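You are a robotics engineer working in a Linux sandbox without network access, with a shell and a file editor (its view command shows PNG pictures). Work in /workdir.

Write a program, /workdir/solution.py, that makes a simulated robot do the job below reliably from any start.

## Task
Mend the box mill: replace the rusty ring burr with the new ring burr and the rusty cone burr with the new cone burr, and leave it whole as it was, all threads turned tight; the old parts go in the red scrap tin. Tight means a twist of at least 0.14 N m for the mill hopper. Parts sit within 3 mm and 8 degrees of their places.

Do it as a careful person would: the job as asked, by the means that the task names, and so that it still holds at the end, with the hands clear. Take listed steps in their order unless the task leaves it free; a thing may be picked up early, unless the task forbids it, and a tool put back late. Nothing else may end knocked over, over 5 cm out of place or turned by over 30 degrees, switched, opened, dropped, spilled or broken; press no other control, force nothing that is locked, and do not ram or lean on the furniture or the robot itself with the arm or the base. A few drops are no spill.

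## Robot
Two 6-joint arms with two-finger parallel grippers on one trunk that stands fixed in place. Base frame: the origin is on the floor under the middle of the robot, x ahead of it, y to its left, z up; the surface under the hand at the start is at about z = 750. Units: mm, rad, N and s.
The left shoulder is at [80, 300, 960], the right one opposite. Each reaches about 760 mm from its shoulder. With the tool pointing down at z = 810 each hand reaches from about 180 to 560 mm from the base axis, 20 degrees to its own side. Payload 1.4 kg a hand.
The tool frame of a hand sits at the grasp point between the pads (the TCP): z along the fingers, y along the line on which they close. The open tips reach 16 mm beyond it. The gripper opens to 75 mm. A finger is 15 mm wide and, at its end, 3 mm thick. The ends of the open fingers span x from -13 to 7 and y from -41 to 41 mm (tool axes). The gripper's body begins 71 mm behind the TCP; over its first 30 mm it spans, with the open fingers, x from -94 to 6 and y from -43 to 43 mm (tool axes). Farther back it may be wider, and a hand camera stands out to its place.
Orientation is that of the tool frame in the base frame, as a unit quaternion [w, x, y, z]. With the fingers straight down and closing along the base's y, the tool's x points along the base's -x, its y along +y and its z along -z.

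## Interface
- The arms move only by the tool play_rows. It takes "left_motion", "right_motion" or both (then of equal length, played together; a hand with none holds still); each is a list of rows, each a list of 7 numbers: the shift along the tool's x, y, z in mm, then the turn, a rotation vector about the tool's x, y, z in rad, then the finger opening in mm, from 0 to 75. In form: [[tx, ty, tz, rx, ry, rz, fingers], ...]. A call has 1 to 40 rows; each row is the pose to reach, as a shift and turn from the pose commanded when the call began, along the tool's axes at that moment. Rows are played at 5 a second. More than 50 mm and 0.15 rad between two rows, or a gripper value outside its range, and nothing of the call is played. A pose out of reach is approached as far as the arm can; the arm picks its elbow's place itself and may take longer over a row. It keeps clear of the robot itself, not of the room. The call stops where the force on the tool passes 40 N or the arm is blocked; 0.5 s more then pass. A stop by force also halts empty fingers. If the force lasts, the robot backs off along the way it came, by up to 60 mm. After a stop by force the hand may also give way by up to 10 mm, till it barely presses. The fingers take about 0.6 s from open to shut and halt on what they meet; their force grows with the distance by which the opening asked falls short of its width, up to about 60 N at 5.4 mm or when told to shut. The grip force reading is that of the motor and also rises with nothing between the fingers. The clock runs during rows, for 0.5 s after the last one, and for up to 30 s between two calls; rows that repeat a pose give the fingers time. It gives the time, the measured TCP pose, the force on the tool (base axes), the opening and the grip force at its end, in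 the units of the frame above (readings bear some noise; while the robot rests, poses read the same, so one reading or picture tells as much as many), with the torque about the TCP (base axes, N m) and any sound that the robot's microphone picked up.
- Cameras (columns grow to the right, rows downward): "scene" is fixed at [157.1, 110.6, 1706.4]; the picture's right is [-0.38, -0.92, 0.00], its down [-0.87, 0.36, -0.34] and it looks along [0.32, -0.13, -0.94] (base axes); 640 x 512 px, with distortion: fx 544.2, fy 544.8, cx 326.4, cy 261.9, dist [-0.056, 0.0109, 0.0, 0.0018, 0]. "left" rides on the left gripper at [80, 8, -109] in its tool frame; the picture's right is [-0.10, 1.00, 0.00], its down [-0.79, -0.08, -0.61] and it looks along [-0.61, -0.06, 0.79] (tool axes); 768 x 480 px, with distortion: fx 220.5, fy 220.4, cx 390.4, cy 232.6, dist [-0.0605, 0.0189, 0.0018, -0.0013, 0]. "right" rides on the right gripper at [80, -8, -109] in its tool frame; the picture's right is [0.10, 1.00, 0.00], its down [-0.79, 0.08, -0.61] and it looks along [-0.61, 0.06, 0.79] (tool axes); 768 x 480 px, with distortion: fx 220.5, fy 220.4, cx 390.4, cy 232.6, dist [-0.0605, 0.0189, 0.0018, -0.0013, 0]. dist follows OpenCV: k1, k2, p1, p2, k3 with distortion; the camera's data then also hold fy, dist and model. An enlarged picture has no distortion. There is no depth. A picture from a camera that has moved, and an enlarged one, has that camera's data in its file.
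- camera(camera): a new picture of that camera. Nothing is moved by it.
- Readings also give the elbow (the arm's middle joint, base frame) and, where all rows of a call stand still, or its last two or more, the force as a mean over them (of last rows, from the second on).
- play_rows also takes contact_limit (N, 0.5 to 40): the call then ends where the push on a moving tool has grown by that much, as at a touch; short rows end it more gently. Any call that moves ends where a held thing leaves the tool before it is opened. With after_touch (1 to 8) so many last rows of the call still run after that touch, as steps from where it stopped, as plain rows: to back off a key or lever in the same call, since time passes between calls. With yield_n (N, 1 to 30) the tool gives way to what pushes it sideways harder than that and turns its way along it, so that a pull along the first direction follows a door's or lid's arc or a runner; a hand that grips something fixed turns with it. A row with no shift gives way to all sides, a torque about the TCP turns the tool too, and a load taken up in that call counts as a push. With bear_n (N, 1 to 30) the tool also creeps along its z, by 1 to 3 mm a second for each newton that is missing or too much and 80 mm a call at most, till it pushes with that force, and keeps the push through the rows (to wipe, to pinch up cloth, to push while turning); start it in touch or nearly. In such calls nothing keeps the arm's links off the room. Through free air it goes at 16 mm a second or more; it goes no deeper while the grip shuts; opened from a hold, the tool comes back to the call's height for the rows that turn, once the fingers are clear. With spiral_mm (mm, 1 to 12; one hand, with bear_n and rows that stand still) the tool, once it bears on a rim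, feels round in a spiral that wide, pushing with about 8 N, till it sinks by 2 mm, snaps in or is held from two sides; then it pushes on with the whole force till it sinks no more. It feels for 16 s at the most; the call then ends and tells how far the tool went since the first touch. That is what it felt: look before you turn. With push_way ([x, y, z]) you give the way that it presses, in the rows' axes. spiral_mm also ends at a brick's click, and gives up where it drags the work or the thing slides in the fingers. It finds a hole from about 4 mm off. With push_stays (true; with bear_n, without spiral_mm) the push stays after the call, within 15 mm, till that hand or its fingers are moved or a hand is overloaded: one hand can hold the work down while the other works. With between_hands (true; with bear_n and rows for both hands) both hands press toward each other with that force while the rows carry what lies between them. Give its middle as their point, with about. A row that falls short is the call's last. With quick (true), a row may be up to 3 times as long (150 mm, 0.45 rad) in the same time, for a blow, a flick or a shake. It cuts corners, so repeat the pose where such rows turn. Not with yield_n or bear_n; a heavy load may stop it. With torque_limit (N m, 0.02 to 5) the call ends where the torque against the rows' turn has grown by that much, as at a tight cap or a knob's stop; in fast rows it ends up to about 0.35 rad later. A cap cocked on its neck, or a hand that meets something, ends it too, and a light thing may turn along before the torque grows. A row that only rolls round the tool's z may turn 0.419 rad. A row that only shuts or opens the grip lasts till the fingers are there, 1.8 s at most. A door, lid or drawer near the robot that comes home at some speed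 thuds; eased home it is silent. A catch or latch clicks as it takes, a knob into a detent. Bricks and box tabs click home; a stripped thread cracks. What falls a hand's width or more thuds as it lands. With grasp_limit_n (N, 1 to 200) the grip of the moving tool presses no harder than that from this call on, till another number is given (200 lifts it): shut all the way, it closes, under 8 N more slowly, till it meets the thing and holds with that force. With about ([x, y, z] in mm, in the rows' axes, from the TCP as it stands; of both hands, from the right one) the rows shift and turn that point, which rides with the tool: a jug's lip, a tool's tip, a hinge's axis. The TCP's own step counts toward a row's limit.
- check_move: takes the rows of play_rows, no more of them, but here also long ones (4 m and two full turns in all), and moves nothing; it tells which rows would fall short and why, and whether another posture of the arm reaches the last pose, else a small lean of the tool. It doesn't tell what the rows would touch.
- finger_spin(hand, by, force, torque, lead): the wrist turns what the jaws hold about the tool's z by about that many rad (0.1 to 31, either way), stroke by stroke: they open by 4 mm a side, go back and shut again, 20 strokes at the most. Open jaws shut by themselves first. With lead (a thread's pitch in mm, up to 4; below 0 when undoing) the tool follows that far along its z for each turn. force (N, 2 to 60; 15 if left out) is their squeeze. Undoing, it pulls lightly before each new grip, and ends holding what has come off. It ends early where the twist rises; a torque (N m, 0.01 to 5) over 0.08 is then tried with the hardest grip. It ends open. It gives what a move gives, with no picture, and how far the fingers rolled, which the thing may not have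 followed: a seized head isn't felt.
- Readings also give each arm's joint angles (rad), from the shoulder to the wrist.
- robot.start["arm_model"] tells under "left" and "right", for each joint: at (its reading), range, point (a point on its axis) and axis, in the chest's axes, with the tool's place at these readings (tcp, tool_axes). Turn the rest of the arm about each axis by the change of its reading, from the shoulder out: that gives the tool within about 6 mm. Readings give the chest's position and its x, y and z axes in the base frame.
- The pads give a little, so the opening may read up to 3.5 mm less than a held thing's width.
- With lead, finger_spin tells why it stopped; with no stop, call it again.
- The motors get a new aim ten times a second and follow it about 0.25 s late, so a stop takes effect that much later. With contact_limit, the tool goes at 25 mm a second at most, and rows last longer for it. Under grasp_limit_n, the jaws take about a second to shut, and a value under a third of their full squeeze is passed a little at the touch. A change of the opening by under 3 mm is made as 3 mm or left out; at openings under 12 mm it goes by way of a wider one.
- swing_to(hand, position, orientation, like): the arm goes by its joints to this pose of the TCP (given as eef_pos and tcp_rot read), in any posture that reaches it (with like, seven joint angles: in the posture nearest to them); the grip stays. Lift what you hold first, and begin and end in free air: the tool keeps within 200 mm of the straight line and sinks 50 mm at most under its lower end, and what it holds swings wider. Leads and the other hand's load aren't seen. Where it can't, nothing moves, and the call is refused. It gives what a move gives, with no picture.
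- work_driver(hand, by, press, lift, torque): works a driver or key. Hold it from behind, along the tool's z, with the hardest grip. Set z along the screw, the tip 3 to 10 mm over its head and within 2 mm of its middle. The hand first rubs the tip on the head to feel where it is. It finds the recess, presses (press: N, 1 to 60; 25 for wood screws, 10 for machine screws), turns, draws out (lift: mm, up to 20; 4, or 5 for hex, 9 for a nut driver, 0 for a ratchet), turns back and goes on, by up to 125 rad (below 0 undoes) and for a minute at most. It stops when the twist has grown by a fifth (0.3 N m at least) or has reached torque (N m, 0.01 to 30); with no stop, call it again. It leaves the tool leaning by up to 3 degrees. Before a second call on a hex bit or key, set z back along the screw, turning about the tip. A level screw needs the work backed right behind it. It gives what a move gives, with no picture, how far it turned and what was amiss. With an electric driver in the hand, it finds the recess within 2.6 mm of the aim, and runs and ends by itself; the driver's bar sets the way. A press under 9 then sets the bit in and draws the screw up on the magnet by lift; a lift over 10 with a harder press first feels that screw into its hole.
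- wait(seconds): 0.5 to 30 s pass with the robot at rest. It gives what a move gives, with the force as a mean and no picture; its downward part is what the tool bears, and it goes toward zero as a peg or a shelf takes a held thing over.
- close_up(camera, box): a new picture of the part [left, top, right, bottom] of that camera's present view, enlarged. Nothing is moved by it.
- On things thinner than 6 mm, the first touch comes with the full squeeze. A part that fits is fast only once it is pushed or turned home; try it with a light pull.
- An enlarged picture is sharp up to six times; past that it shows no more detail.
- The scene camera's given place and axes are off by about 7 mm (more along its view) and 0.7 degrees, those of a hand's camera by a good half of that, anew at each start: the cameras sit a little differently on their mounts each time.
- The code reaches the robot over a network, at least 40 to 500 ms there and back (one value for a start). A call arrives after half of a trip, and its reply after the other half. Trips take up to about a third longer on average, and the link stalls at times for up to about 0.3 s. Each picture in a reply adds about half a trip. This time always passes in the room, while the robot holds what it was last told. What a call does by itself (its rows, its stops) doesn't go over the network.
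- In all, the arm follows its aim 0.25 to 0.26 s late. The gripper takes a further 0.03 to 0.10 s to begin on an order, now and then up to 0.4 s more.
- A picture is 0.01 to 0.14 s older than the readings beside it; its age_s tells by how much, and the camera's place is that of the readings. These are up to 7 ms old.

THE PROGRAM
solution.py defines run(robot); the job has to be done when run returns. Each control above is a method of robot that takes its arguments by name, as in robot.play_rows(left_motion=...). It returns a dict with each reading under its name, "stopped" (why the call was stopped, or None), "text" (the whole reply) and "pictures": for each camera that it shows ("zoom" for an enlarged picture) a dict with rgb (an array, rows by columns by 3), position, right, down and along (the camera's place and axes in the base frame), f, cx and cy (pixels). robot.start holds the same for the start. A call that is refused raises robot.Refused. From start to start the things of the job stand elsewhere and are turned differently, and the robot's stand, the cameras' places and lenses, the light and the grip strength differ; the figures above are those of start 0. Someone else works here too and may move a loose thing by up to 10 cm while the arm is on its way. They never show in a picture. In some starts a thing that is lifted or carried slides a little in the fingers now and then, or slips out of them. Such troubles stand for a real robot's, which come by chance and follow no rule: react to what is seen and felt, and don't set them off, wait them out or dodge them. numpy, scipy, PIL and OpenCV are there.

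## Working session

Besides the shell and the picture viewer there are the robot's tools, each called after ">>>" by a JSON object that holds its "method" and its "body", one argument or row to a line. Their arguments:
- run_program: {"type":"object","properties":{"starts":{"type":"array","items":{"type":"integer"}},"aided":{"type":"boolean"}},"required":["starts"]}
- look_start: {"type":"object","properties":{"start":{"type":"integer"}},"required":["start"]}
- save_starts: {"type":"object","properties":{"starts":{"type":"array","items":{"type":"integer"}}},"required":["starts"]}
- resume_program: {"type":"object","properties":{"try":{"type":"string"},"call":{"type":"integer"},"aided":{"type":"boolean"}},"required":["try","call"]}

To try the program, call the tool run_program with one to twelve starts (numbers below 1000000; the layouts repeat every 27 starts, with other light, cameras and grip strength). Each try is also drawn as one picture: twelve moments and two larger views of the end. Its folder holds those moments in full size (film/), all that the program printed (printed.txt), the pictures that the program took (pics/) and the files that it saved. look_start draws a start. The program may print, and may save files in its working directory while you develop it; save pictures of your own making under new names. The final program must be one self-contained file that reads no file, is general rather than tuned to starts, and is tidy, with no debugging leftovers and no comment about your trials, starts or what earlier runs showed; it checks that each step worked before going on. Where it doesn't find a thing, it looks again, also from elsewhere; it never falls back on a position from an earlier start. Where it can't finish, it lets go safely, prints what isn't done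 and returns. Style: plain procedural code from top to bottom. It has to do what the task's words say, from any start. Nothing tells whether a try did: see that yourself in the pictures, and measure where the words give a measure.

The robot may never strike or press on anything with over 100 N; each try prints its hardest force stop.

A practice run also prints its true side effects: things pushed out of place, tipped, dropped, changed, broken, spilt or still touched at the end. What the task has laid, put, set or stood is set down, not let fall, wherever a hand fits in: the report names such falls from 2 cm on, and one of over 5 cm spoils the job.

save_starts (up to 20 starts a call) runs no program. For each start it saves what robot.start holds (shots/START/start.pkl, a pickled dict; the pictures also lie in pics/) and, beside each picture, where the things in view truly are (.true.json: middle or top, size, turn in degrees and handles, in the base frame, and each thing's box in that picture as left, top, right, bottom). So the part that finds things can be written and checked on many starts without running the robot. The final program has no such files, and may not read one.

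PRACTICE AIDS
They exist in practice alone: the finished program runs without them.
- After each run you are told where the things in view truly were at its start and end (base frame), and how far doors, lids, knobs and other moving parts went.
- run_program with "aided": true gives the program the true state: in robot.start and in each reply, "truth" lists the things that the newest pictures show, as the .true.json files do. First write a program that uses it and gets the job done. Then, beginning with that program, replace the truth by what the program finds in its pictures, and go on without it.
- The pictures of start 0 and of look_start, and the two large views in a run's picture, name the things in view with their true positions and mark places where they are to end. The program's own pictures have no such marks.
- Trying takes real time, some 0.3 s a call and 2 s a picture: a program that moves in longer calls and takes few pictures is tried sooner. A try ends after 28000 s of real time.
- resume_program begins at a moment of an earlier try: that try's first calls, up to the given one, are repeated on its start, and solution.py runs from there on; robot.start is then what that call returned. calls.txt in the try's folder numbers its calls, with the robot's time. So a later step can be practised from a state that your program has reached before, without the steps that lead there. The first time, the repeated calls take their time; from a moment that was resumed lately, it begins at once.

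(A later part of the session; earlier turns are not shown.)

View /workdir/v.png

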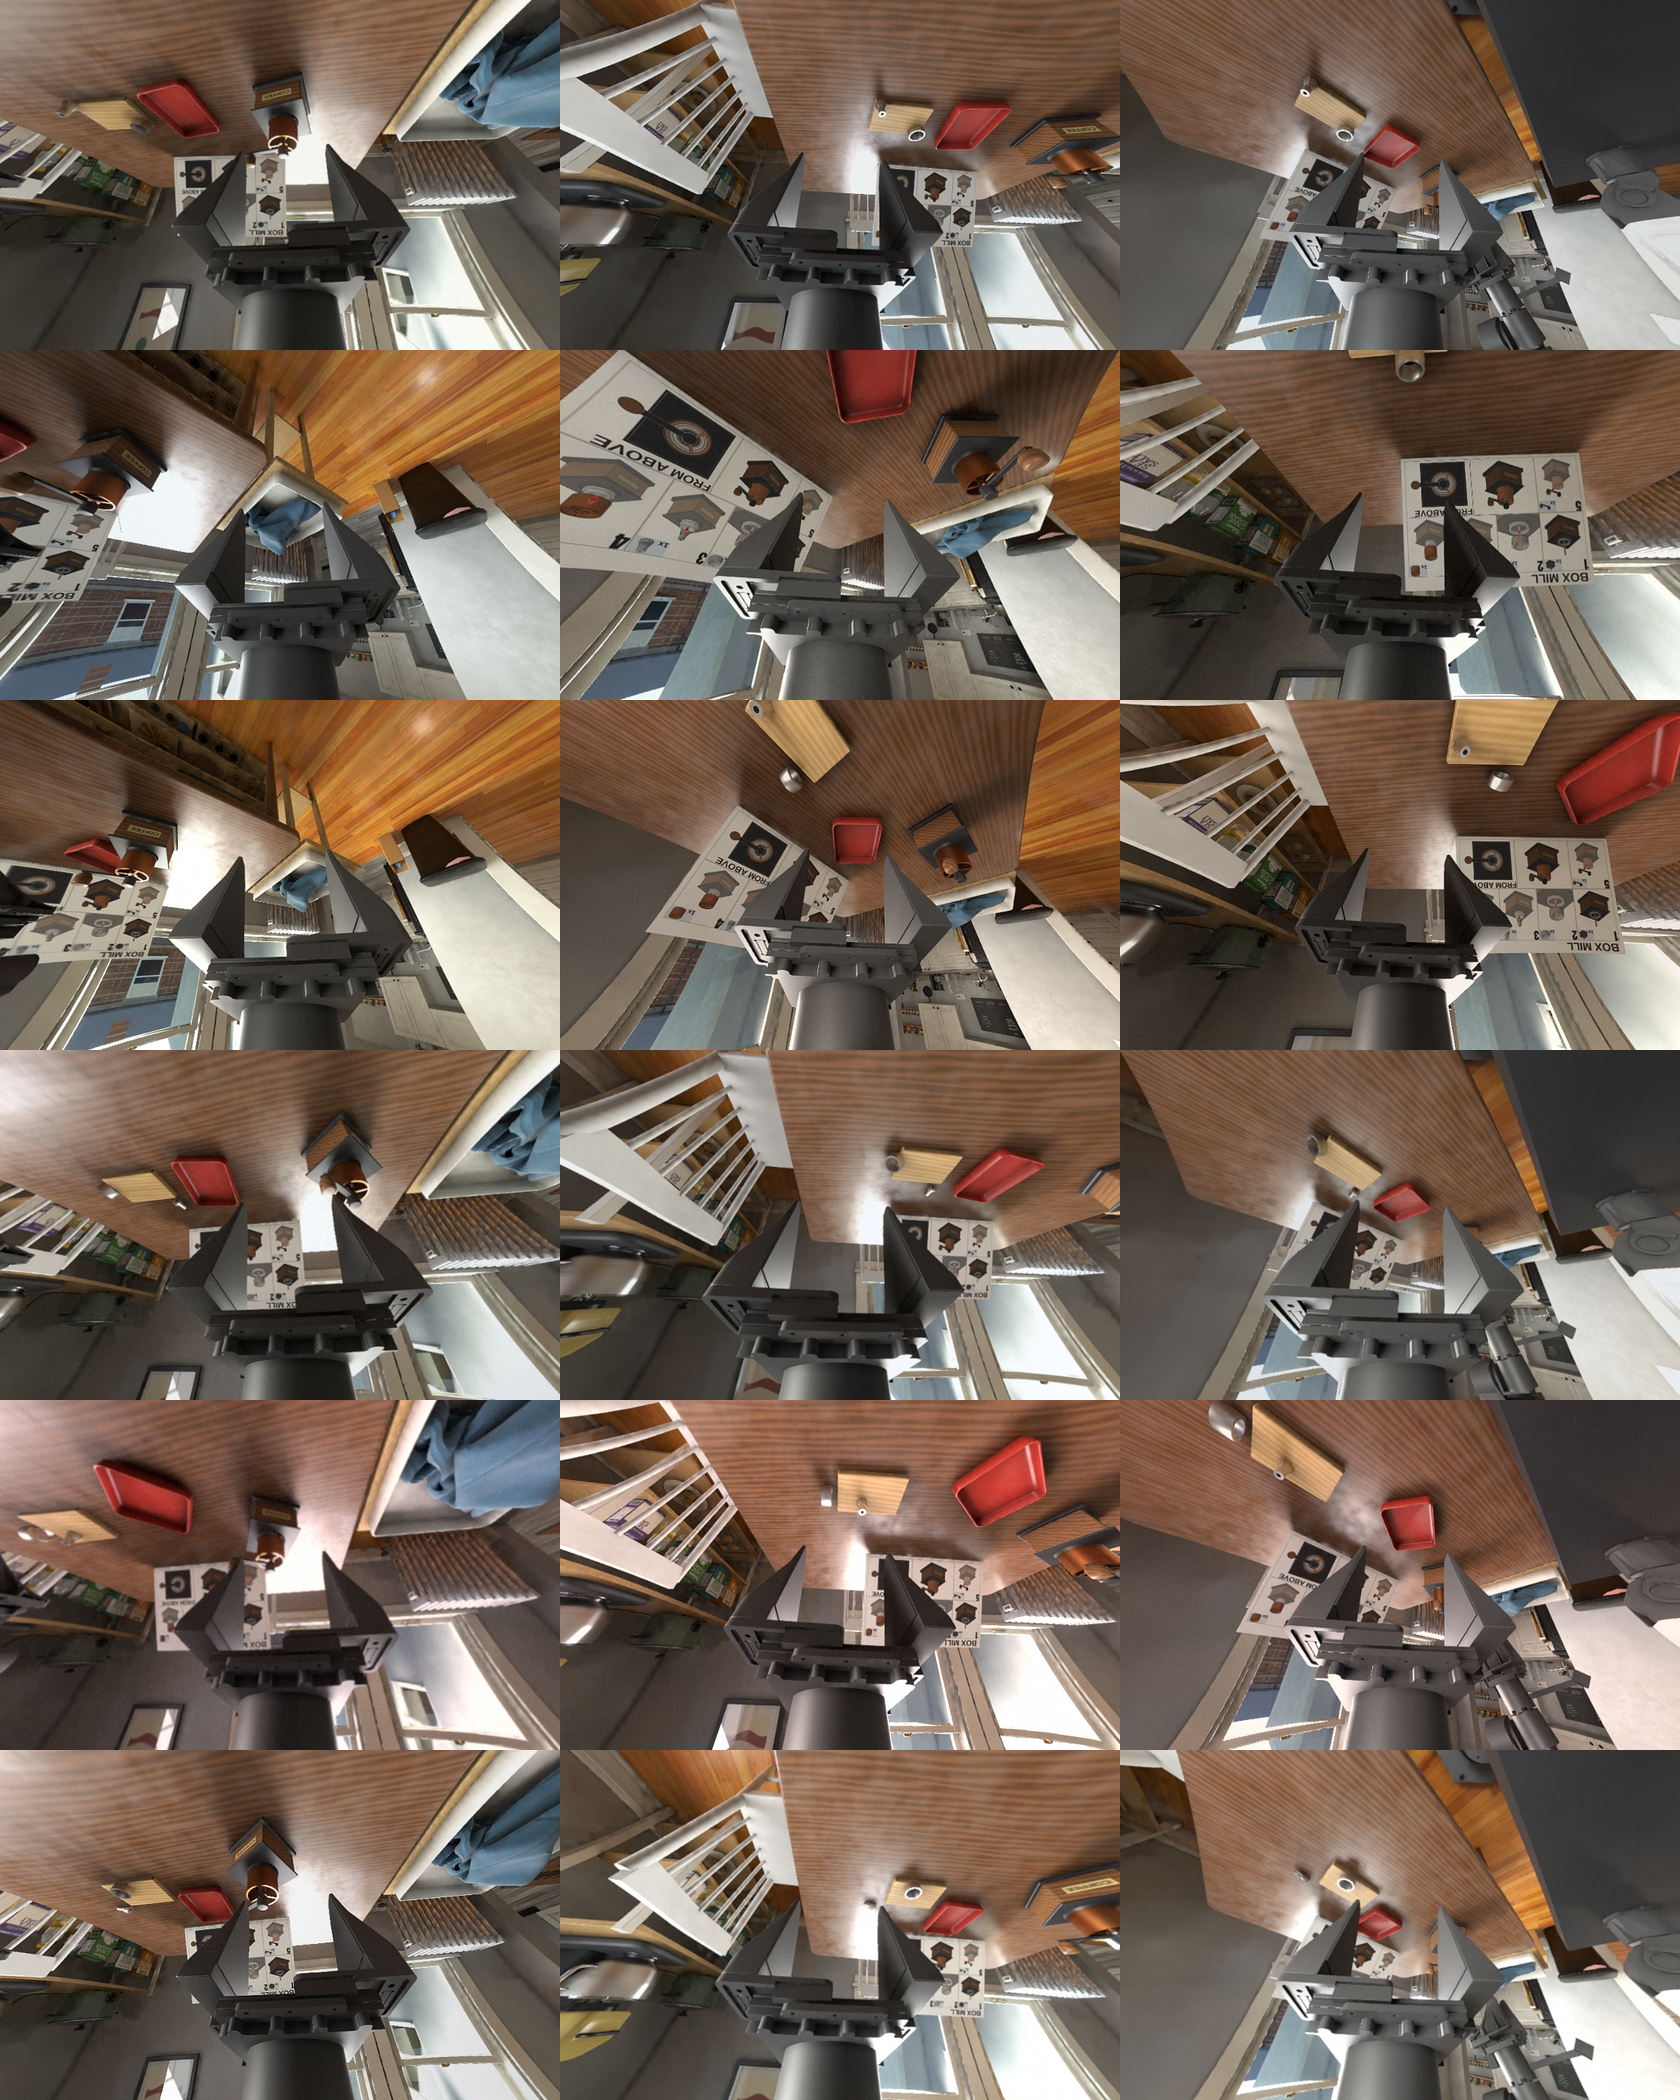

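```bash
cd /workdir; ls; ls src dev runs; wc -l src/* dev/*; cat src/a_head.py src/b_arm.py
```

```text
dev
m0.png
m1.png
m2.png
m3.png
m4.png
m5.png
pics
runs
sheet.png
shots
solution.py
src
start0
t1.py
v.png
v2.png
dev:
__pycache__
bundle.py
cache
cal1.pkl
cal1.py
cal2.py
cal3.py
cal4.py
cal5.pkl
cal5.py
cal5full.pkl
cal6.py
cal7.py
cal8.py
core.py
ds.py
e1.state
e2.state
e3.state
e4.state
e5.state
e6.state
e7.state
e8.state
e9.state
exp.py
fit1.py
fit2.py
fit3.py
harness.py
kin.py
kin0.py
lib0.py
mont.py
runs.py
t2.py
t3.py
vis0.py

runs:
003_start16
004_start0
005_start0
006_start13
006_start8
007_start0
008_start0
009_start0
010_start0
011_start0
012_start0
013_start0
014_start0
015_start0
015_start13
016_start0
017_start0
018_start0
019_start0
020_start1
020_start11
020_start14
020_start16
020_start2
020_start20
020_start22
020_start23
020_start3
020_start4
020_start6
020_start8

src:
a_head.py
b_arm.py
c_edges.py
d_fit.py
e_shapes.py
f_cam.py
       92 src/a_head.py
      122 src/b_arm.py
       80 src/c_edges.py
      140 src/d_fit.py
      109 src/e_shapes.py
       80 src/f_cam.py
        0 dev/__pycache__
       27 dev/bundle.py
        0 dev/cache
      243 dev/cal1.pkl
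       80 dev/cal1.py
       36 dev/cal2.py
       29 dev/cal3.py
       60 dev/cal4.py
       65 dev/cal5.pkl
       23 dev/cal5.py
  1234396 dev/cal5full.pkl
       40 dev/cal6.py
       12 dev/cal7.py
       29 dev/cal8.py
       22 dev/core.py
       33 dev/ds.py
    26962 dev/e1.state
    26962 dev/e2.state
    26962 dev/e3.state
    26962 dev/e4.state
    26962 dev/e5.state
    26962 dev/e6.state
    26962 dev/e7.state
    26962 dev/e8.state
    26963 dev/e9.state
       43 dev/exp.py
       31 dev/fit1.py
       52 dev/fit2.py
       37 dev/fit3.py
       21 dev/harness.py
       48 dev/kin.py
       25 dev/kin0.py
       62 dev/lib0.py
       18 dev/mont.py
       16 dev/runs.py
       19 dev/t2.py
       11 dev/t3.py
       53 dev/vis0.py
  1478813 total
"""Mend the box mill: take it apart, change both burrs and build it up again.

Units are mm, rad and N.  A pose is a pair (rotation matrix, position).
"""
import cv2
import numpy as np
from scipy.spatial import ConvexHull
from scipy.spatial.transform import Rotation

X, Y, Z = np.eye(3)
DEG = np.pi / 180
SIDE = {'left': 1, 'right': -1}
S = {}  # the robot, its newest readings and all that has been measured


class Trouble(Exception):
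    """A step did not work out."""


# ---------------------------------------------------------------- geometry

def unit(v):
    return v / (np.linalg.norm(v, axis=-1, keepdims=True) + 1e-12)


def norm(v):
    return float(np.linalg.norm(v))


def rot(v):
    return cv2.Rodrigues(np.asarray(v, float))[0]


def rotvec(R):
    return Rotation.from_matrix(R).as_rotvec()


def wrap(angle, period=2 * np.pi):
    return (angle + period / 2) % period - period / 2


def heading(v):
    return float(np.arctan2(v[1], v[0]))


def level(angle):
    return np.array([np.cos(angle), np.sin(angle), 0.0])


def between(a, b):
    """The shortest rotation that takes direction a to direction b."""
    axis = np.cross(a, b)
    if norm(axis) < 1e-9:
        axis = np.cross(a, [0.6, 0.8, 0.01]) * 1e-9
    return rot(axis / norm(axis) * np.arctan2(norm(axis), a @ b))


def chain(a, b):
    return a[0] @ b[0], a[0] @ b[1] + a[1]


def inverse(a):
    return a[0].T, -a[0].T @ a[1]


def apply(a, points):
    return np.asarray(points, float) @ a[0].T + a[1]


def shifted(a, v):
    return a[0], a[1] + v


def turned(a, R, pivot):
    return R @ a[0], pivot + R @ (a[1] - pivot)


def gap(a, b):
    """Shift and rotation vector that lead from pose a to pose b."""
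    return np.r_[b[1] - a[1], rotvec(b[0] @ a[0].T)]


def nudged(a, step):
    return rot(step[3:]) @ a[0], a[1] + step[:3]


def line(a, b, mm=30.0, rad=0.12):
    step = gap(a, b)
    n = int(max(1, np.ceil(norm(step[:3]) / mm), np.ceil(norm(step[3:]) / rad)))
    return [nudged(a, step * i / n) for i in range(1, n + 1)]


# ---------------------------------------------------------------- the arms

DOWN = np.diag([-1.0, 1.0, -1.0])
WRIST = np.array([44.0, 0.0, 166.3])
LIMITS = np.array([[-2.58, 2.58], [-1.53, 2.05], [0.30, 3.05], [-1.535, 1.535], [0.04, 3.10], [-2.058, 2.058]])


def forward(hand, q):
    s = SIDE[hand]
    R = rot(-s * q[0] * Z)
    p = np.array([60.0, s * 300, 960]) + 20 * R[:, 0]
    for angle, link in ((q[1], (0, 0, 264)), (q[2] - np.pi / 2, (245, 0, 60)), (q[3] - np.pi / 2, (0, 0, -74))):
        R = R @ rot(angle * Y)
        p = p + R @ link
    R = R @ rot(s * (q[4] - np.pi / 2) * X) @ rot(s * q[5] * Z) @ DOWN
    return R, p + R @ WRIST


def joints_for(hand, pose):
    """The joint readings at which the tool truly has this pose, or None."""
    s = SIDE[hand]
    w = pose[1] - pose[0] @ WRIST - [60, s * 300, 960]
    M = rot(-heading(w) * Z) @ pose[0] @ DOWN
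    pitch, lean, roll = np.arctan2(M[0, 2], M[2, 2]), -np.arcsin(M[1, 2].clip(-1, 1)), np.arctan2(M[1, 0], M[1, 1])
    out, up = np.hypot(w[0], w[1]) - 20 + 74 * np.sin(pitch), w[2] + 74 * np.cos(pitch)
    fore = np.hypot(245, 60)
    c = (out ** 2 + up ** 2 - 264 ** 2 - fore ** 2) / (2 * 264 * fore)
    if abs(c) > 1:
        return None
    shoulder = np.arctan2(out, up) - np.arctan2(fore * np.sqrt(1 - c * c), 264 + fore * c)
    elbow = np.arccos(c) + np.arctan2(60, 245)
    q = np.array([-s * heading(w), shoulder, elbow, pitch - shoulder - elbow + np.pi, s * lean + np.pi / 2, s * roll])
    return q - S['offsets'][hand]


def slack(hand, pose):
    """How far the tightest joint is from its end in this pose; below zero it is out of reach."""
    q = joints_for(hand, pose)
    return -1.0 if q is None else float(min((q - LIMITS[:, 0]).min(), (LIMITS[:, 1] - q).min()))


def bearing(hand, point):
    return heading(point - np.array([60, SIDE[hand] * 300, 0]))


def pointing(yaw, tilt):
    """Fingers down, the camera behind them as seen along yaw, then tilted forward by tilt."""
    return rot(yaw * Z) @ rot(-tilt * Y) @ DOWN


def reading(hand, name):
    return np.array(S['now'][hand + '_' + name], float)


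def joints(hand):
    return np.delete(reading(hand, 'joint angles'), 2)


def opening(hand):
    return float(reading(hand, 'grip_width'))


def read_pose(hand):
    return forward(hand, joints(hand))[0], reading(hand, 'eef_pos')


def tool(hand):
    """Where the tool truly is, as far as its joints' offsets are known."""
    q = joints(hand)
    return shifted(forward(hand, q + S['offsets'][hand]), reading(hand, 'eef_pos') - forward(hand, q)[1])


def act(control, **arguments):
    try:
        reply = getattr(S['robot'], control)(**arguments)
    except S['robot'].Refused as refusal:
        raise Trouble('the robot refused a move (%s)' % refusal)
    if 'left_eef_pos' in reply:
        S['now'] = reply
    return reply


def rows_for(hand, poses, fingers):
    here = inverse(forward(hand, joints_for(hand, tool(hand))))
    rows = []
    for pose in poses:
        q = joints_for(hand, pose)
        if q is None:
            raise Trouble('a pose is out of reach')
        R, p = chain(here, forward(hand, q))
        rows.append([*map(float, p), *map(float, rotvec(R)), float(fingers)])
    return rows


def follow(hand, poses, **options):
    """Lead the tool through these poses; gives the reply of the last call."""
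    for i in range(0, len(poses), 40):
        rows = rows_for(hand, poses[i:i + 40], S['fingers'][hand])
        reply = act('play_rows', **{hand + '_motion': rows}, **options)
        if reply['stopped']:
            break
    return reply


def glide(hand, pose, mm=25.0, rad=0.1, **options):
    return follow(hand, line(tool(hand), pose, mm, rad), **options)


def settle(hand, pose, within=0.6, tries=3):
    """The joints stick a little: ask again for what is missing."""
    for _ in range(tries):
        miss = gap(tool(hand), pose)
        if norm(miss[:3]) < within and norm(miss[3:]) < within * 0.6 * DEG:
            break
        glide(hand, pose)


def set_fingers(hand, width, **options):
    S['fingers'][hand] = width = float(np.clip(width, 0, 75))
    return act('play_rows', **{hand + '_motion': [[0, 0, 0, 0, 0, 0, width]] * 2}, **options)

wc: dev/__pycache__: Is a directory
wc: dev/cache: Is a directory
```

```bash
cd /workdir; cat src/c_edges.py src/d_fit.py
```

```text
# ---------------------------------------------------------------- edge models

def segment(a, b, n):
    """Points along a straight edge, each with its tangent."""
    a, b = np.array(a, float), np.array(b, float)
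    return np.c_[a + np.outer((np.arange(n) + 0.5) / n, b - a), np.tile(unit(b - a), (n, 1))]


def rounded(a, b, n, eye, radius, outward):
    """The outline of a rounded edge whose core runs from a to b."""
    edge = segment(a, b, n)
    across = unit(np.cross(edge[:, 3:], edge[:, :3] - eye))
    edge[:, :3] += radius * across * np.sign(across @ outward)[:, None]
    return edge


def circle(r, z, n, x=0.0):
    a = 2 * np.pi * (np.arange(n) + 0.5) / n
    return np.c_[x + r * np.cos(a), r * np.sin(a), np.full(n, z), -np.sin(a), np.cos(a), np.zeros(n)]


def flanks(r0, z0, r1, z1, n, eye, x=0.0):
    """The two outlines of an upright cylinder or cone."""
    foot = x * X
    ratio = (r0 + (r1 - r0) * (eye[2] - z0) / (z1 - z0)) / (norm((eye - foot)[:2]) + 1e-9)
    if abs(ratio) > 0.97:
        return np.zeros((0, 6))
    ways = [level(heading(eye - foot) + s * np.arccos(ratio)) for s in (1, -1)]
    return np.vstack([segment(foot + r0 * u + z0 * Z, foot + r1 * u + z1 * Z, n) for u in ways])


def fillet(r, z, radius, n, eye, x=0.0):
    """The outline of a cylinder's rounded top edge; of its bottom edge where radius is below zero."""
    edge = circle(r - abs(radius), z - radius, n, x)
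    across = unit(np.cross(edge[:, 3:], eye - edge[:, :3]))
    across *= np.sign((across[:, :2] * (edge[:, :2] - [x, 0])).sum(1))[:, None]
    edge[:, :3] += abs(radius) * across
    return edge[across[:, 2] * radius > 0]


def facing(edge, eye):
    """That side of a circle round the z axis which faces the eye."""
    return edge[((eye[:2] - edge[:, :2]) * edge[:, :2]).sum(1) > 0]


def through(edge, eye, r, z):
    """The points that the eye sees through a round hole at height z."""
    crossing = edge[:, :3] + (eye - edge[:, :3]) * ((z - edge[:, 2]) / (eye[2] - edge[:, 2]))[:, None]
    return edge[np.hypot(crossing[:, 0], crossing[:, 1]) < r - 0.5]


def solid(points):
    planes = ConvexHull(np.array(points, float)).equations
    return np.unique(planes.round(4), axis=0)


def block(xs, ys, zs):
    return solid([[x, y, z] for x in xs for y in ys for z in zs])


def drum(r0, z0, r1, z1, x=0.0):
    return solid(np.vstack([circle(r0, z0, 20, x), circle(r1, z1, 20, x)])[:, :3])


def hidden(points, eye, solids):
    """Which points the given convex solids hide from the eye."""
    out = np.zeros(len(points), bool)
    for planes in solids:
        start = points @ planes[:, :3].T + planes[:, 3]
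        rate = (eye - points) @ planes[:, :3].T + 1e-9
        t = -start / rate
        out |= np.where(rate < 0, t, 0).max(1) < np.where(rate > 0, t, 1).min(1).clip(max=1)
    return out


def in_sight(edges, eye, solids):
    edges = np.vstack(edges)
    return edges[~hidden(edges[:, :3], eye, solids)]


# ---------------------------------------------------------------- fitting models to pictures

def contrast(rgb):
    """Brightness and warmth, evened out for the light; colour counts most, since glints have none."""
    img = cv2.GaussianBlur(rgb.astype(np.float32), (0, 0), 0.8)
    light = cv2.GaussianBlur(img.mean(2), (0, 0), 6)[..., None]
    return np.dstack([0.6 * img.mean(2), 1.5 * (img[..., 0] - img[..., 2])]) * (110 / (light + 30))


def as_picture(data):
    """A picture with its camera's pose (columns right, down, along) and a smoothed copy."""
    axes = np.array([data['right'], data['down'], data['along']], float).T
    pic = {key: data[key] for key in ('rgb', 'f', 'cx', 'cy')}
    pic.update(pose=(Rotation.from_matrix(axes).as_matrix(), np.array(data['position'], float)),
               fy=data.get('fy', data['f']), dist=data.get('dist'), blockers=[],
               img=contrast(data['rgb']))
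    return pic


def project(pic, points):
    c = apply(inverse(pic['pose']), np.atleast_2d(points))
    x, y = (c[:, :2] / c[:, 2:].clip(min=1)).T
    if pic['dist'] is not None:
        k1, k2, p1, p2, k3 = pic['dist']
        r2 = (x * x + y * y).clip(max=6)
        g = 1 + k1 * r2 + k2 * r2 ** 2 + k3 * r2 ** 3
        x, y = x * g + 2 * p1 * x * y + p2 * (r2 + 2 * x * x), y * g + p1 * (r2 + 2 * y * y) + 2 * p2 * x * y
    return np.c_[pic['cx'] + pic['f'] * x, pic['cy'] + pic['fy'] * y]


def px_per_mm(pic, point):
    return pic['f'] / max(30.0, (point - pic['pose'][1]) @ pic['pose'][0][:, 2])


def seen(pic, points, border=4):
    """Which points lie within the picture and aren't hidden by the hand or what it holds."""
    uv = project(pic, points)
    ok = ((uv > border) & (uv < np.array(pic['rgb'].shape[1::-1]) - 1 - border)).all(1)
    for frame, solids in pic['blockers']:
        ok &= ~hidden(apply(inverse(frame), points), apply(inverse(frame), pic['pose'][1]), solids)
    return ok


def outline(pic, shape, pose):
    """The model's visible edge points, their pixels and the normals there."""
    edges = shape(apply(inverse(pose), pic['pose'][1]))
    edges = edges[seen(pic, apply(pose, edges[:, :3]))]
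    points = apply(pose, edges[:, :3])
    uv = project(pic, points)
    along = unit(project(pic, points + 0.1 * edges[:, 3:] @ pose[0].T) - uv)
    return points, uv, np.c_[-along[:, 1], along[:, 0]]


def sample(img, uv):
    uv = uv.astype(np.float32)
    return cv2.remap(img, uv[..., 0], uv[..., 1], cv2.INTER_LINEAR, borderMode=cv2.BORDER_REPLICATE)


def nearest_edges(pic, uv, normals, width, window):
    """For each point, the way along its normal to the likeliest edge, and how clear that edge is."""
    reach = int(max(2.5 * width, window)) + 3
    steps = np.arange(-reach, reach + 1.0)
    rays = uv[:, None] + normals[:, None] * steps[:, None]
    along = np.c_[-normals[:, 1], normals[:, 0]][:, None]
    profile = sum(sample(pic['img'], rays + k * along) for k in (-4, -2, 0, 2, 4)) / 5
    slope = np.linalg.norm(profile[:, 2:] - profile[:, :-2], axis=2) / 2
    left, mid, right = slope[:, :-2], slope[:, 1:-1], slope[:, 2:]
    peaks = ((mid > left) & (mid >= right)) * mid
    k = (peaks * np.exp(-0.5 * (steps[2:-2] / width) ** 2)).argmax(1)
    i = np.arange(len(k))
    a, b, c = left[i, k], mid[i, k], right[i, k]
    way = steps[2:-2][k] + (0.5 * (a - c) / np.minimum(a - 2 * b + c, -1e-6)).clip(-0.5, 0.5)
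    return way, np.sqrt(peaks[i, k] / (mid.max(1) + 1e-3)) * b ** 2 / (b ** 2 + 9)


def stiffness(shift, turn, axes=np.eye(3)):
    """Inverse covariance of a pose with these spreads (mm, degrees) along the given axes."""
    out = np.zeros((6, 6))
    out[:3, :3] = axes @ np.diag(np.ones(3) / np.square(shift)) @ axes.T
    out[3:, 3:] = axes @ np.diag(np.ones(3) / np.square(np.array(turn) * DEG)) @ axes.T
    return out


def fit(pics, shape, pose, prior, widths=(2.0, 1.4, 1.0, 0.6, 0.4, 0.3, 0.3), anchor=None):
    """Draw the model onto the pictures' edges.  Gives the pose, its inverse covariance
    and the share of the model's visible edges that the pictures bear out."""
    anchor = pose if anchor is None else anchor
    for width in widths:
        rows, ways, weights, spreads = [], [], [], []
        for pic in pics:
            points, uv, normals = outline(pic, shape, pose)
            if len(points) < 5:
                continue
            scale = px_per_mm(pic, points.mean(0))
            spread = max(1.3, width * scale)
            way, weight = nearest_edges(pic, uv, normals, spread, 2.5 * scale)
            push = np.array([((project(pic, points + 0.01 * e) - uv) * normals).sum(1) for e in (X, Y, Z)]).T * 100
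            rows.append(np.c_[push, np.cross(points - pose[1], push)])
            ways.append(way)
            weights.append(weight)
            spreads.append(np.full(len(way), 0.4 * spread))
        if not rows:
            return pose, np.zeros((6, 6)), 0.0
        rows, ways, weights, spreads = map(np.concatenate, (rows, ways, weights, spreads))
        step, pull = np.zeros(6), prior @ gap(pose, anchor)
        for _ in range(5):
            miss = (ways - rows @ step) / spreads
            trust = weights / (1 + miss ** 2) / (2.5 * spreads) ** 2
            info = (rows.T * trust) @ rows
            step = np.linalg.solve(info + prior, (rows.T * trust) @ ways + pull)
        pose = nudged(pose, step)
    return pose, info, float((weights / (1 + (miss / 2) ** 4)).sum() / max(len(miss), 30))


def seek(pic, shape, poses, reach, grain=1.0):
    """Slide each pose across the picture by up to reach; gives (score, pose), the best first."""
    middle = np.mean([pose[1] for pose in poses], axis=0)
    scale = min(1.0, 1 / (grain * px_per_mm(pic, middle)))
    small = cv2.resize(pic['img'], None, fx=scale, fy=scale, interpolation=cv2.INTER_AREA)
    gx, gy = cv2.Sobel(small, -1, 1, 0) / 8, cv2.Sobel(small, -1, 0, 1) / 8
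    full = np.sqrt((gx ** 2 + gy ** 2).sum(2))
    r = int(reach * px_per_mm(pic, middle) * scale) + 1
    maps = []
    for k in range(12):
        part = np.linalg.norm(gx * np.cos(k * 15 * DEG) + gy * np.sin(k * 15 * DEG), axis=2)
        score = (part / (full + 1e-3)) ** 6 * full / (full + 6)
        maps.append(np.pad(cv2.GaussianBlur(score.astype(np.float32), (0, 0), 0.7), r + 1))
    found = []
    for pose in poses:
        points, uv, normals = outline(pic, shape, pose)
        total = np.zeros((2 * r + 1, 2 * r + 1), np.float32)
        kinds = np.rint(np.arctan2(normals[:, 1], normals[:, 0]) / (15 * DEG)).astype(int) % 12
        for (u, v), k in zip(np.rint((uv + 0.5) * scale + 0.5).astype(int), kinds):
            total += maps[k][v:v + 2 * r + 1, u:u + 2 * r + 1]
        v, u = np.unravel_index(total.argmax(), total.shape)
        size = scale * px_per_mm(pic, points.mean(0) if len(points) else middle)
        found.append((total.max() / max(len(uv), 30), shifted(pose, pic['pose'][0] @ [u - r, v - r, 0] / size)))
    return sorted(found, key=lambda item: -item[0])
```

```bash
cd /workdir; cat src/e_shapes.py src/f_cam.py
```

```text
# ---------------------------------------------------------------- the things' shapes

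def finger_edges(opening):
    def shape(eye):
        edges = []
        for s in (1, -1):
            for (x0, y0, z0), (x1, y1, z1), n in (((3.5, 0, 15.9), (-6.4, 0, 15.9), 12),
                                                  ((-8.7, 0, 14), (-37.4, 0, -28), 24),
                                                  ((6.6, 2.25, 14), (6.45, 5.9, -6), 20),
                                                  ((6.4, 7.1, -12), (6.8, 18.4, -40), 20)):
                edges.append(segment([x0, s * (opening / 2 + y0), z0], [x1, s * (opening / 2 + y1), z1], n))
        return np.vstack(edges)
    return shape


def hand_solids(opening):
    """The fingers and the gripper's body in the tool frame, a little oversize."""
    slices = ((17, -8.5, 3), (-9, -26, 7.8), (-71, -68, 33))
    solids = [block((-95, 8), (-75, 75), (-160, -68))]
    for s in (1, -1):
        for pair in (slices[:2], slices[1:]):
            solids.append(solid([[x, s * (opening / 2 + y), z]
                                 for z, back, out in pair for x in (back, 7.8) for y in (-0.6, out)]))
    return solids


def ring_edges(eye):
    top, mouth, foot, throat = circle(20.75, 20, 60), circle(16.55, 20, 60), circle(20.75, 1.2, 30), circle(13.6, 0, 30)
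    sides = flanks(20.75, 3, 20.75, 18, 5, eye)
    if eye[2] > 22:
        return np.vstack([top, mouth, facing(foot, eye), through(throat, eye, 16.55, 20), sides])
    if eye[2] < -2:
        return np.vstack([facing(top, eye), circle(19.6, 0, 60), circle(13.6, 0, 60), sides])
    return np.vstack([facing(top, eye), facing(foot, eye), sides])


def cone_edges(eye):
    top, foot = circle(7.85, 34, 40), circle(11.6, 0, 20)
    sides = [flanks(7.85, 20, 7.85, 33, 6, eye), flanks(12, 1, 8.7, 16, 6, eye)]
    if eye[2] > 36:
        return np.vstack([top, circle(3.33, 34, 20), facing(foot, eye), *sides])
    if eye[2] < -2:
        return np.vstack([facing(top, eye), circle(11.6, 0, 40), circle(3.33, 0, 20), *sides])
    return np.vstack([facing(top, eye), facing(foot, eye), *sides])


def hopper_edges(eye):
    return np.vstack([circle(29, 50, 60), circle(25.76, 50, 60), circle(7.9, 50, 16), flanks(29, 3, 29, 47, 12, eye),
                      facing(circle(29, 0, 40), eye)])


def crank_edges(eye):
    edges = [fillet(9.9, 19.6, 2.4, 40, eye), flanks(9.9, 4, 9.9, 17, 10, eye), facing(circle(9.9, 0, 24), eye),
             fillet(10.85, 29.9, 5.1, 30, eye, 67), flanks(10.85, 13, 10.85, 24, 8, eye, 67)]
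    for y in (4.85, -4.85):
        z = 0.4 if eye[1] / y > 1 else 3.4
        edges.append(segment([13, y, z], [57, y, z], 24))
    return in_sight(edges, eye, [drum(9, 1, 9, 17), block((0, 74), (-4.3, 4.3), (0.8, 3)), drum(9.5, 8, 9.5, 26, 67)])


# For each part: its edges, the room it takes, its radius, its height and the height of its foot in the mill.
PARTS = {
    'ring': dict(edges=ring_edges, solids=[drum(21.5, -0.5, 21.5, 20.5)], radius=20.75, height=20, home=85),
    'cone': dict(edges=cone_edges, solids=[drum(12.5, -0.5, 8.7, 19), drum(8.5, 18, 8.5, 34.5)],
                 radius=7.85, height=34, home=85),
    'hopper': dict(edges=hopper_edges, solids=[drum(30, -0.5, 30, 50.5)], radius=29, height=50, home=85),
    'crank': dict(edges=crank_edges, radius=9.9, height=20, home=141,
                  solids=[drum(10.7, -0.5, 10.7, 20.5), block((0, 75), (-5.7, 5.7), (-0.5, 4.5)), drum(11.7, 4, 11.7, 30.5, 67)])}
ORDER = ['ring', 'cone', 'hopper', 'crank']
BOX_SOLIDS = [block((-49.3, 49.3), (-49.3, 49.3), (76.5, 78.2)), block((-46, 46), (-46, 46), (8, 74))]


def raised(planes, z):
    return np.c_[planes[:, :3], planes[:, 3] - planes[:, 2] * z]


def box_edges(eye):
    edges = []
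    for k in range(4):
        u = level(k * np.pi / 2)
        v = np.cross(Z, u)
        for half, low, high in ((49.55, 76.55, 78.15), (52.5, 4.45, 11.55)):
            near = eye @ u > half
            core = half * u + (low if near else high) * Z
            edges.append(rounded(core - 47 * v, core + 47 * v, 24, eye, 1.5, u - Z if near else u + Z))
    return edges


def mill_edges(stage):
    """The edges of the mill with the first so many parts on it, but for the burrs and the crank."""
    solids = BOX_SOLIDS + [drum(2.6, 86, 2.6, 149)]
    solids += [raised(planes, PARTS[name]['home']) for name in ORDER[:stage] if name != 'hopper'
               for planes in PARTS[name]['solids']]
    if stage > 2:
        solids = BOX_SOLIDS + [drum(28.4, 85, 28.4, 134.7)] + solids[6:]

    def shape(eye):
        edges = box_edges(eye)
        if stage > 2:
            edges += [circle(29, 135, 60), circle(25.76, 135, 60), flanks(29, 88, 29, 132, 12, eye)]
        else:
            edges += [circle(25.3, 93.3, 60)] + [circle(21.05, 93.3, 60)] * (stage == 0)
        if stage < 4:
            edges += [flanks(2.97, (105, 112, 124, 138)[stage], 2.97, 149, 14, eye), circle(1.8, 151.4, 8)]
        return in_sight(edges, eye, solids)
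    return shape


whole_mill = mill_edges(4)
# ---------------------------------------------------------------- taking pictures

IDENTITY = (np.eye(3), np.zeros(3))


def mounted(camera, pic):
    """Give a hand camera's picture the measured mount, and mask the hand in it."""
    if camera in SIDE:
        here = tool(camera)
        pic['pose'] = chain(here, S['mount'][camera])
        pic['blockers'] = [(here, hand_solids(opening(camera)))]
        if S['held'][camera]:
            name, in_hand = S['held'][camera]
            pic['blockers'].append((chain(here, in_hand), PARTS[name]['solids']))
    return pic


def picture(camera):
    return mounted(camera, as_picture(act('camera', camera=camera)['pictures'][camera]))


def close_up(camera, point, half):
    """An enlarged picture that takes in half a width of so many mm round the point."""
    view = mounted(camera, dict(S['views'][camera]))
    rows, columns = view['rgb'].shape[:2]
    slant = unit(point - view['pose'][1]) @ view['pose'][0][:, 2]
    reach = np.clip(half * px_per_mm(view, point) / max(slant, 0.5), rows / 12, rows / 2) * np.array([columns / rows, 1])
    middle = np.clip(project(view, point)[0], reach, [columns, rows] - reach)
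    box = [int(round(v)) for v in (*(middle - reach), *(middle + reach))]
    return mounted(camera, as_picture(act('close_up', camera=camera, box=box)['pictures']['zoom']))


def measure_mount(hand):
    """Find the camera's true place on the hand from its view of the open fingers."""
    pic = close_up(hand, tool(hand)[1], 40)
    pic['pose'], pic['blockers'] = S['mount'][hand], []
    shape = finger_edges(opening(hand))
    guesses = seek(pic, shape, [shifted(IDENTITY, d * pic['pose'][0][:, 2]) for d in range(-16, 17, 2)], 14, 0.5)
    fits = [fit([pic], shape, guess, stiffness(4, 0.3), (1, 0.7, 0.5, 0.3, 0.3, 0.2), IDENTITY) for _, guess in guesses[:3]]
    pose, _, score = max(fits, key=lambda result: result[2])
    dbg('mount', hand, score, gap(IDENTITY, pose)[:3])
    if score > 0.7:
        S['mount'][hand] = chain(inverse(pose), S['mount'][hand])
    return score > 0.7


def lever_arms(hand, q):
    return np.array([gap(forward(hand, q), forward(hand, q + 1e-5 * e)) for e in np.eye(6)]).T / 1e-5


def solve_offsets(hand, sightings, mill):
    """The joints' offsets and the mill's pose that best explain several sightings of the mill.
    A sighting holds the joint readings and the tool's pose in the mill's frame."""
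    offsets, start = np.zeros(6), mill
    prior = 1 / np.square([0.8 * DEG, 1.5 * DEG, 1.5 * DEG, 3 * DEG, 2 * DEG, 3 * DEG, 30, 30, 1.5, 10 * DEG])
    for _ in range(4):
        normal = np.diag(prior)
        pull = -prior * np.r_[offsets, gap(start, mill)[[0, 1, 2, 5]]]
        for q, in_mill in sightings:
            seen_at = chain(mill, in_mill)
            ease = np.zeros((6, 4))
            ease[:3, :3], ease[:, 3] = np.eye(3), np.r_[np.cross(Z, seen_at[1] - mill[1]), Z]
            weight = stiffness(1 + norm(in_mill[1]) ** 2 / 1e5, 0.25)
            rows = np.c_[lever_arms(hand, q + offsets), -ease]
            normal += rows.T @ weight @ rows
            pull += rows.T @ weight @ gap(forward(hand, q + offsets), seen_at)
        step = np.linalg.solve(normal, pull)
        offsets, mill = offsets + step[:6], nudged(mill, np.r_[step[6:9], 0, 0, step[9]])
    return offsets, mill


def begin(robot):
    S.clear()
    S.update(robot=robot, now=robot.start, offsets={hand: np.zeros(6) for hand in SIDE},
             views={name: as_picture(data) for name, data in robot.start['pictures'].items()})
    S['fingers'] = {hand: 75.0 for hand in SIDE}
    S['held'] = {hand: None for hand in SIDE}
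    S['mount'] = {hand: chain(inverse(read_pose(hand)), S['views'][hand]['pose']) for hand in SIDE}
```

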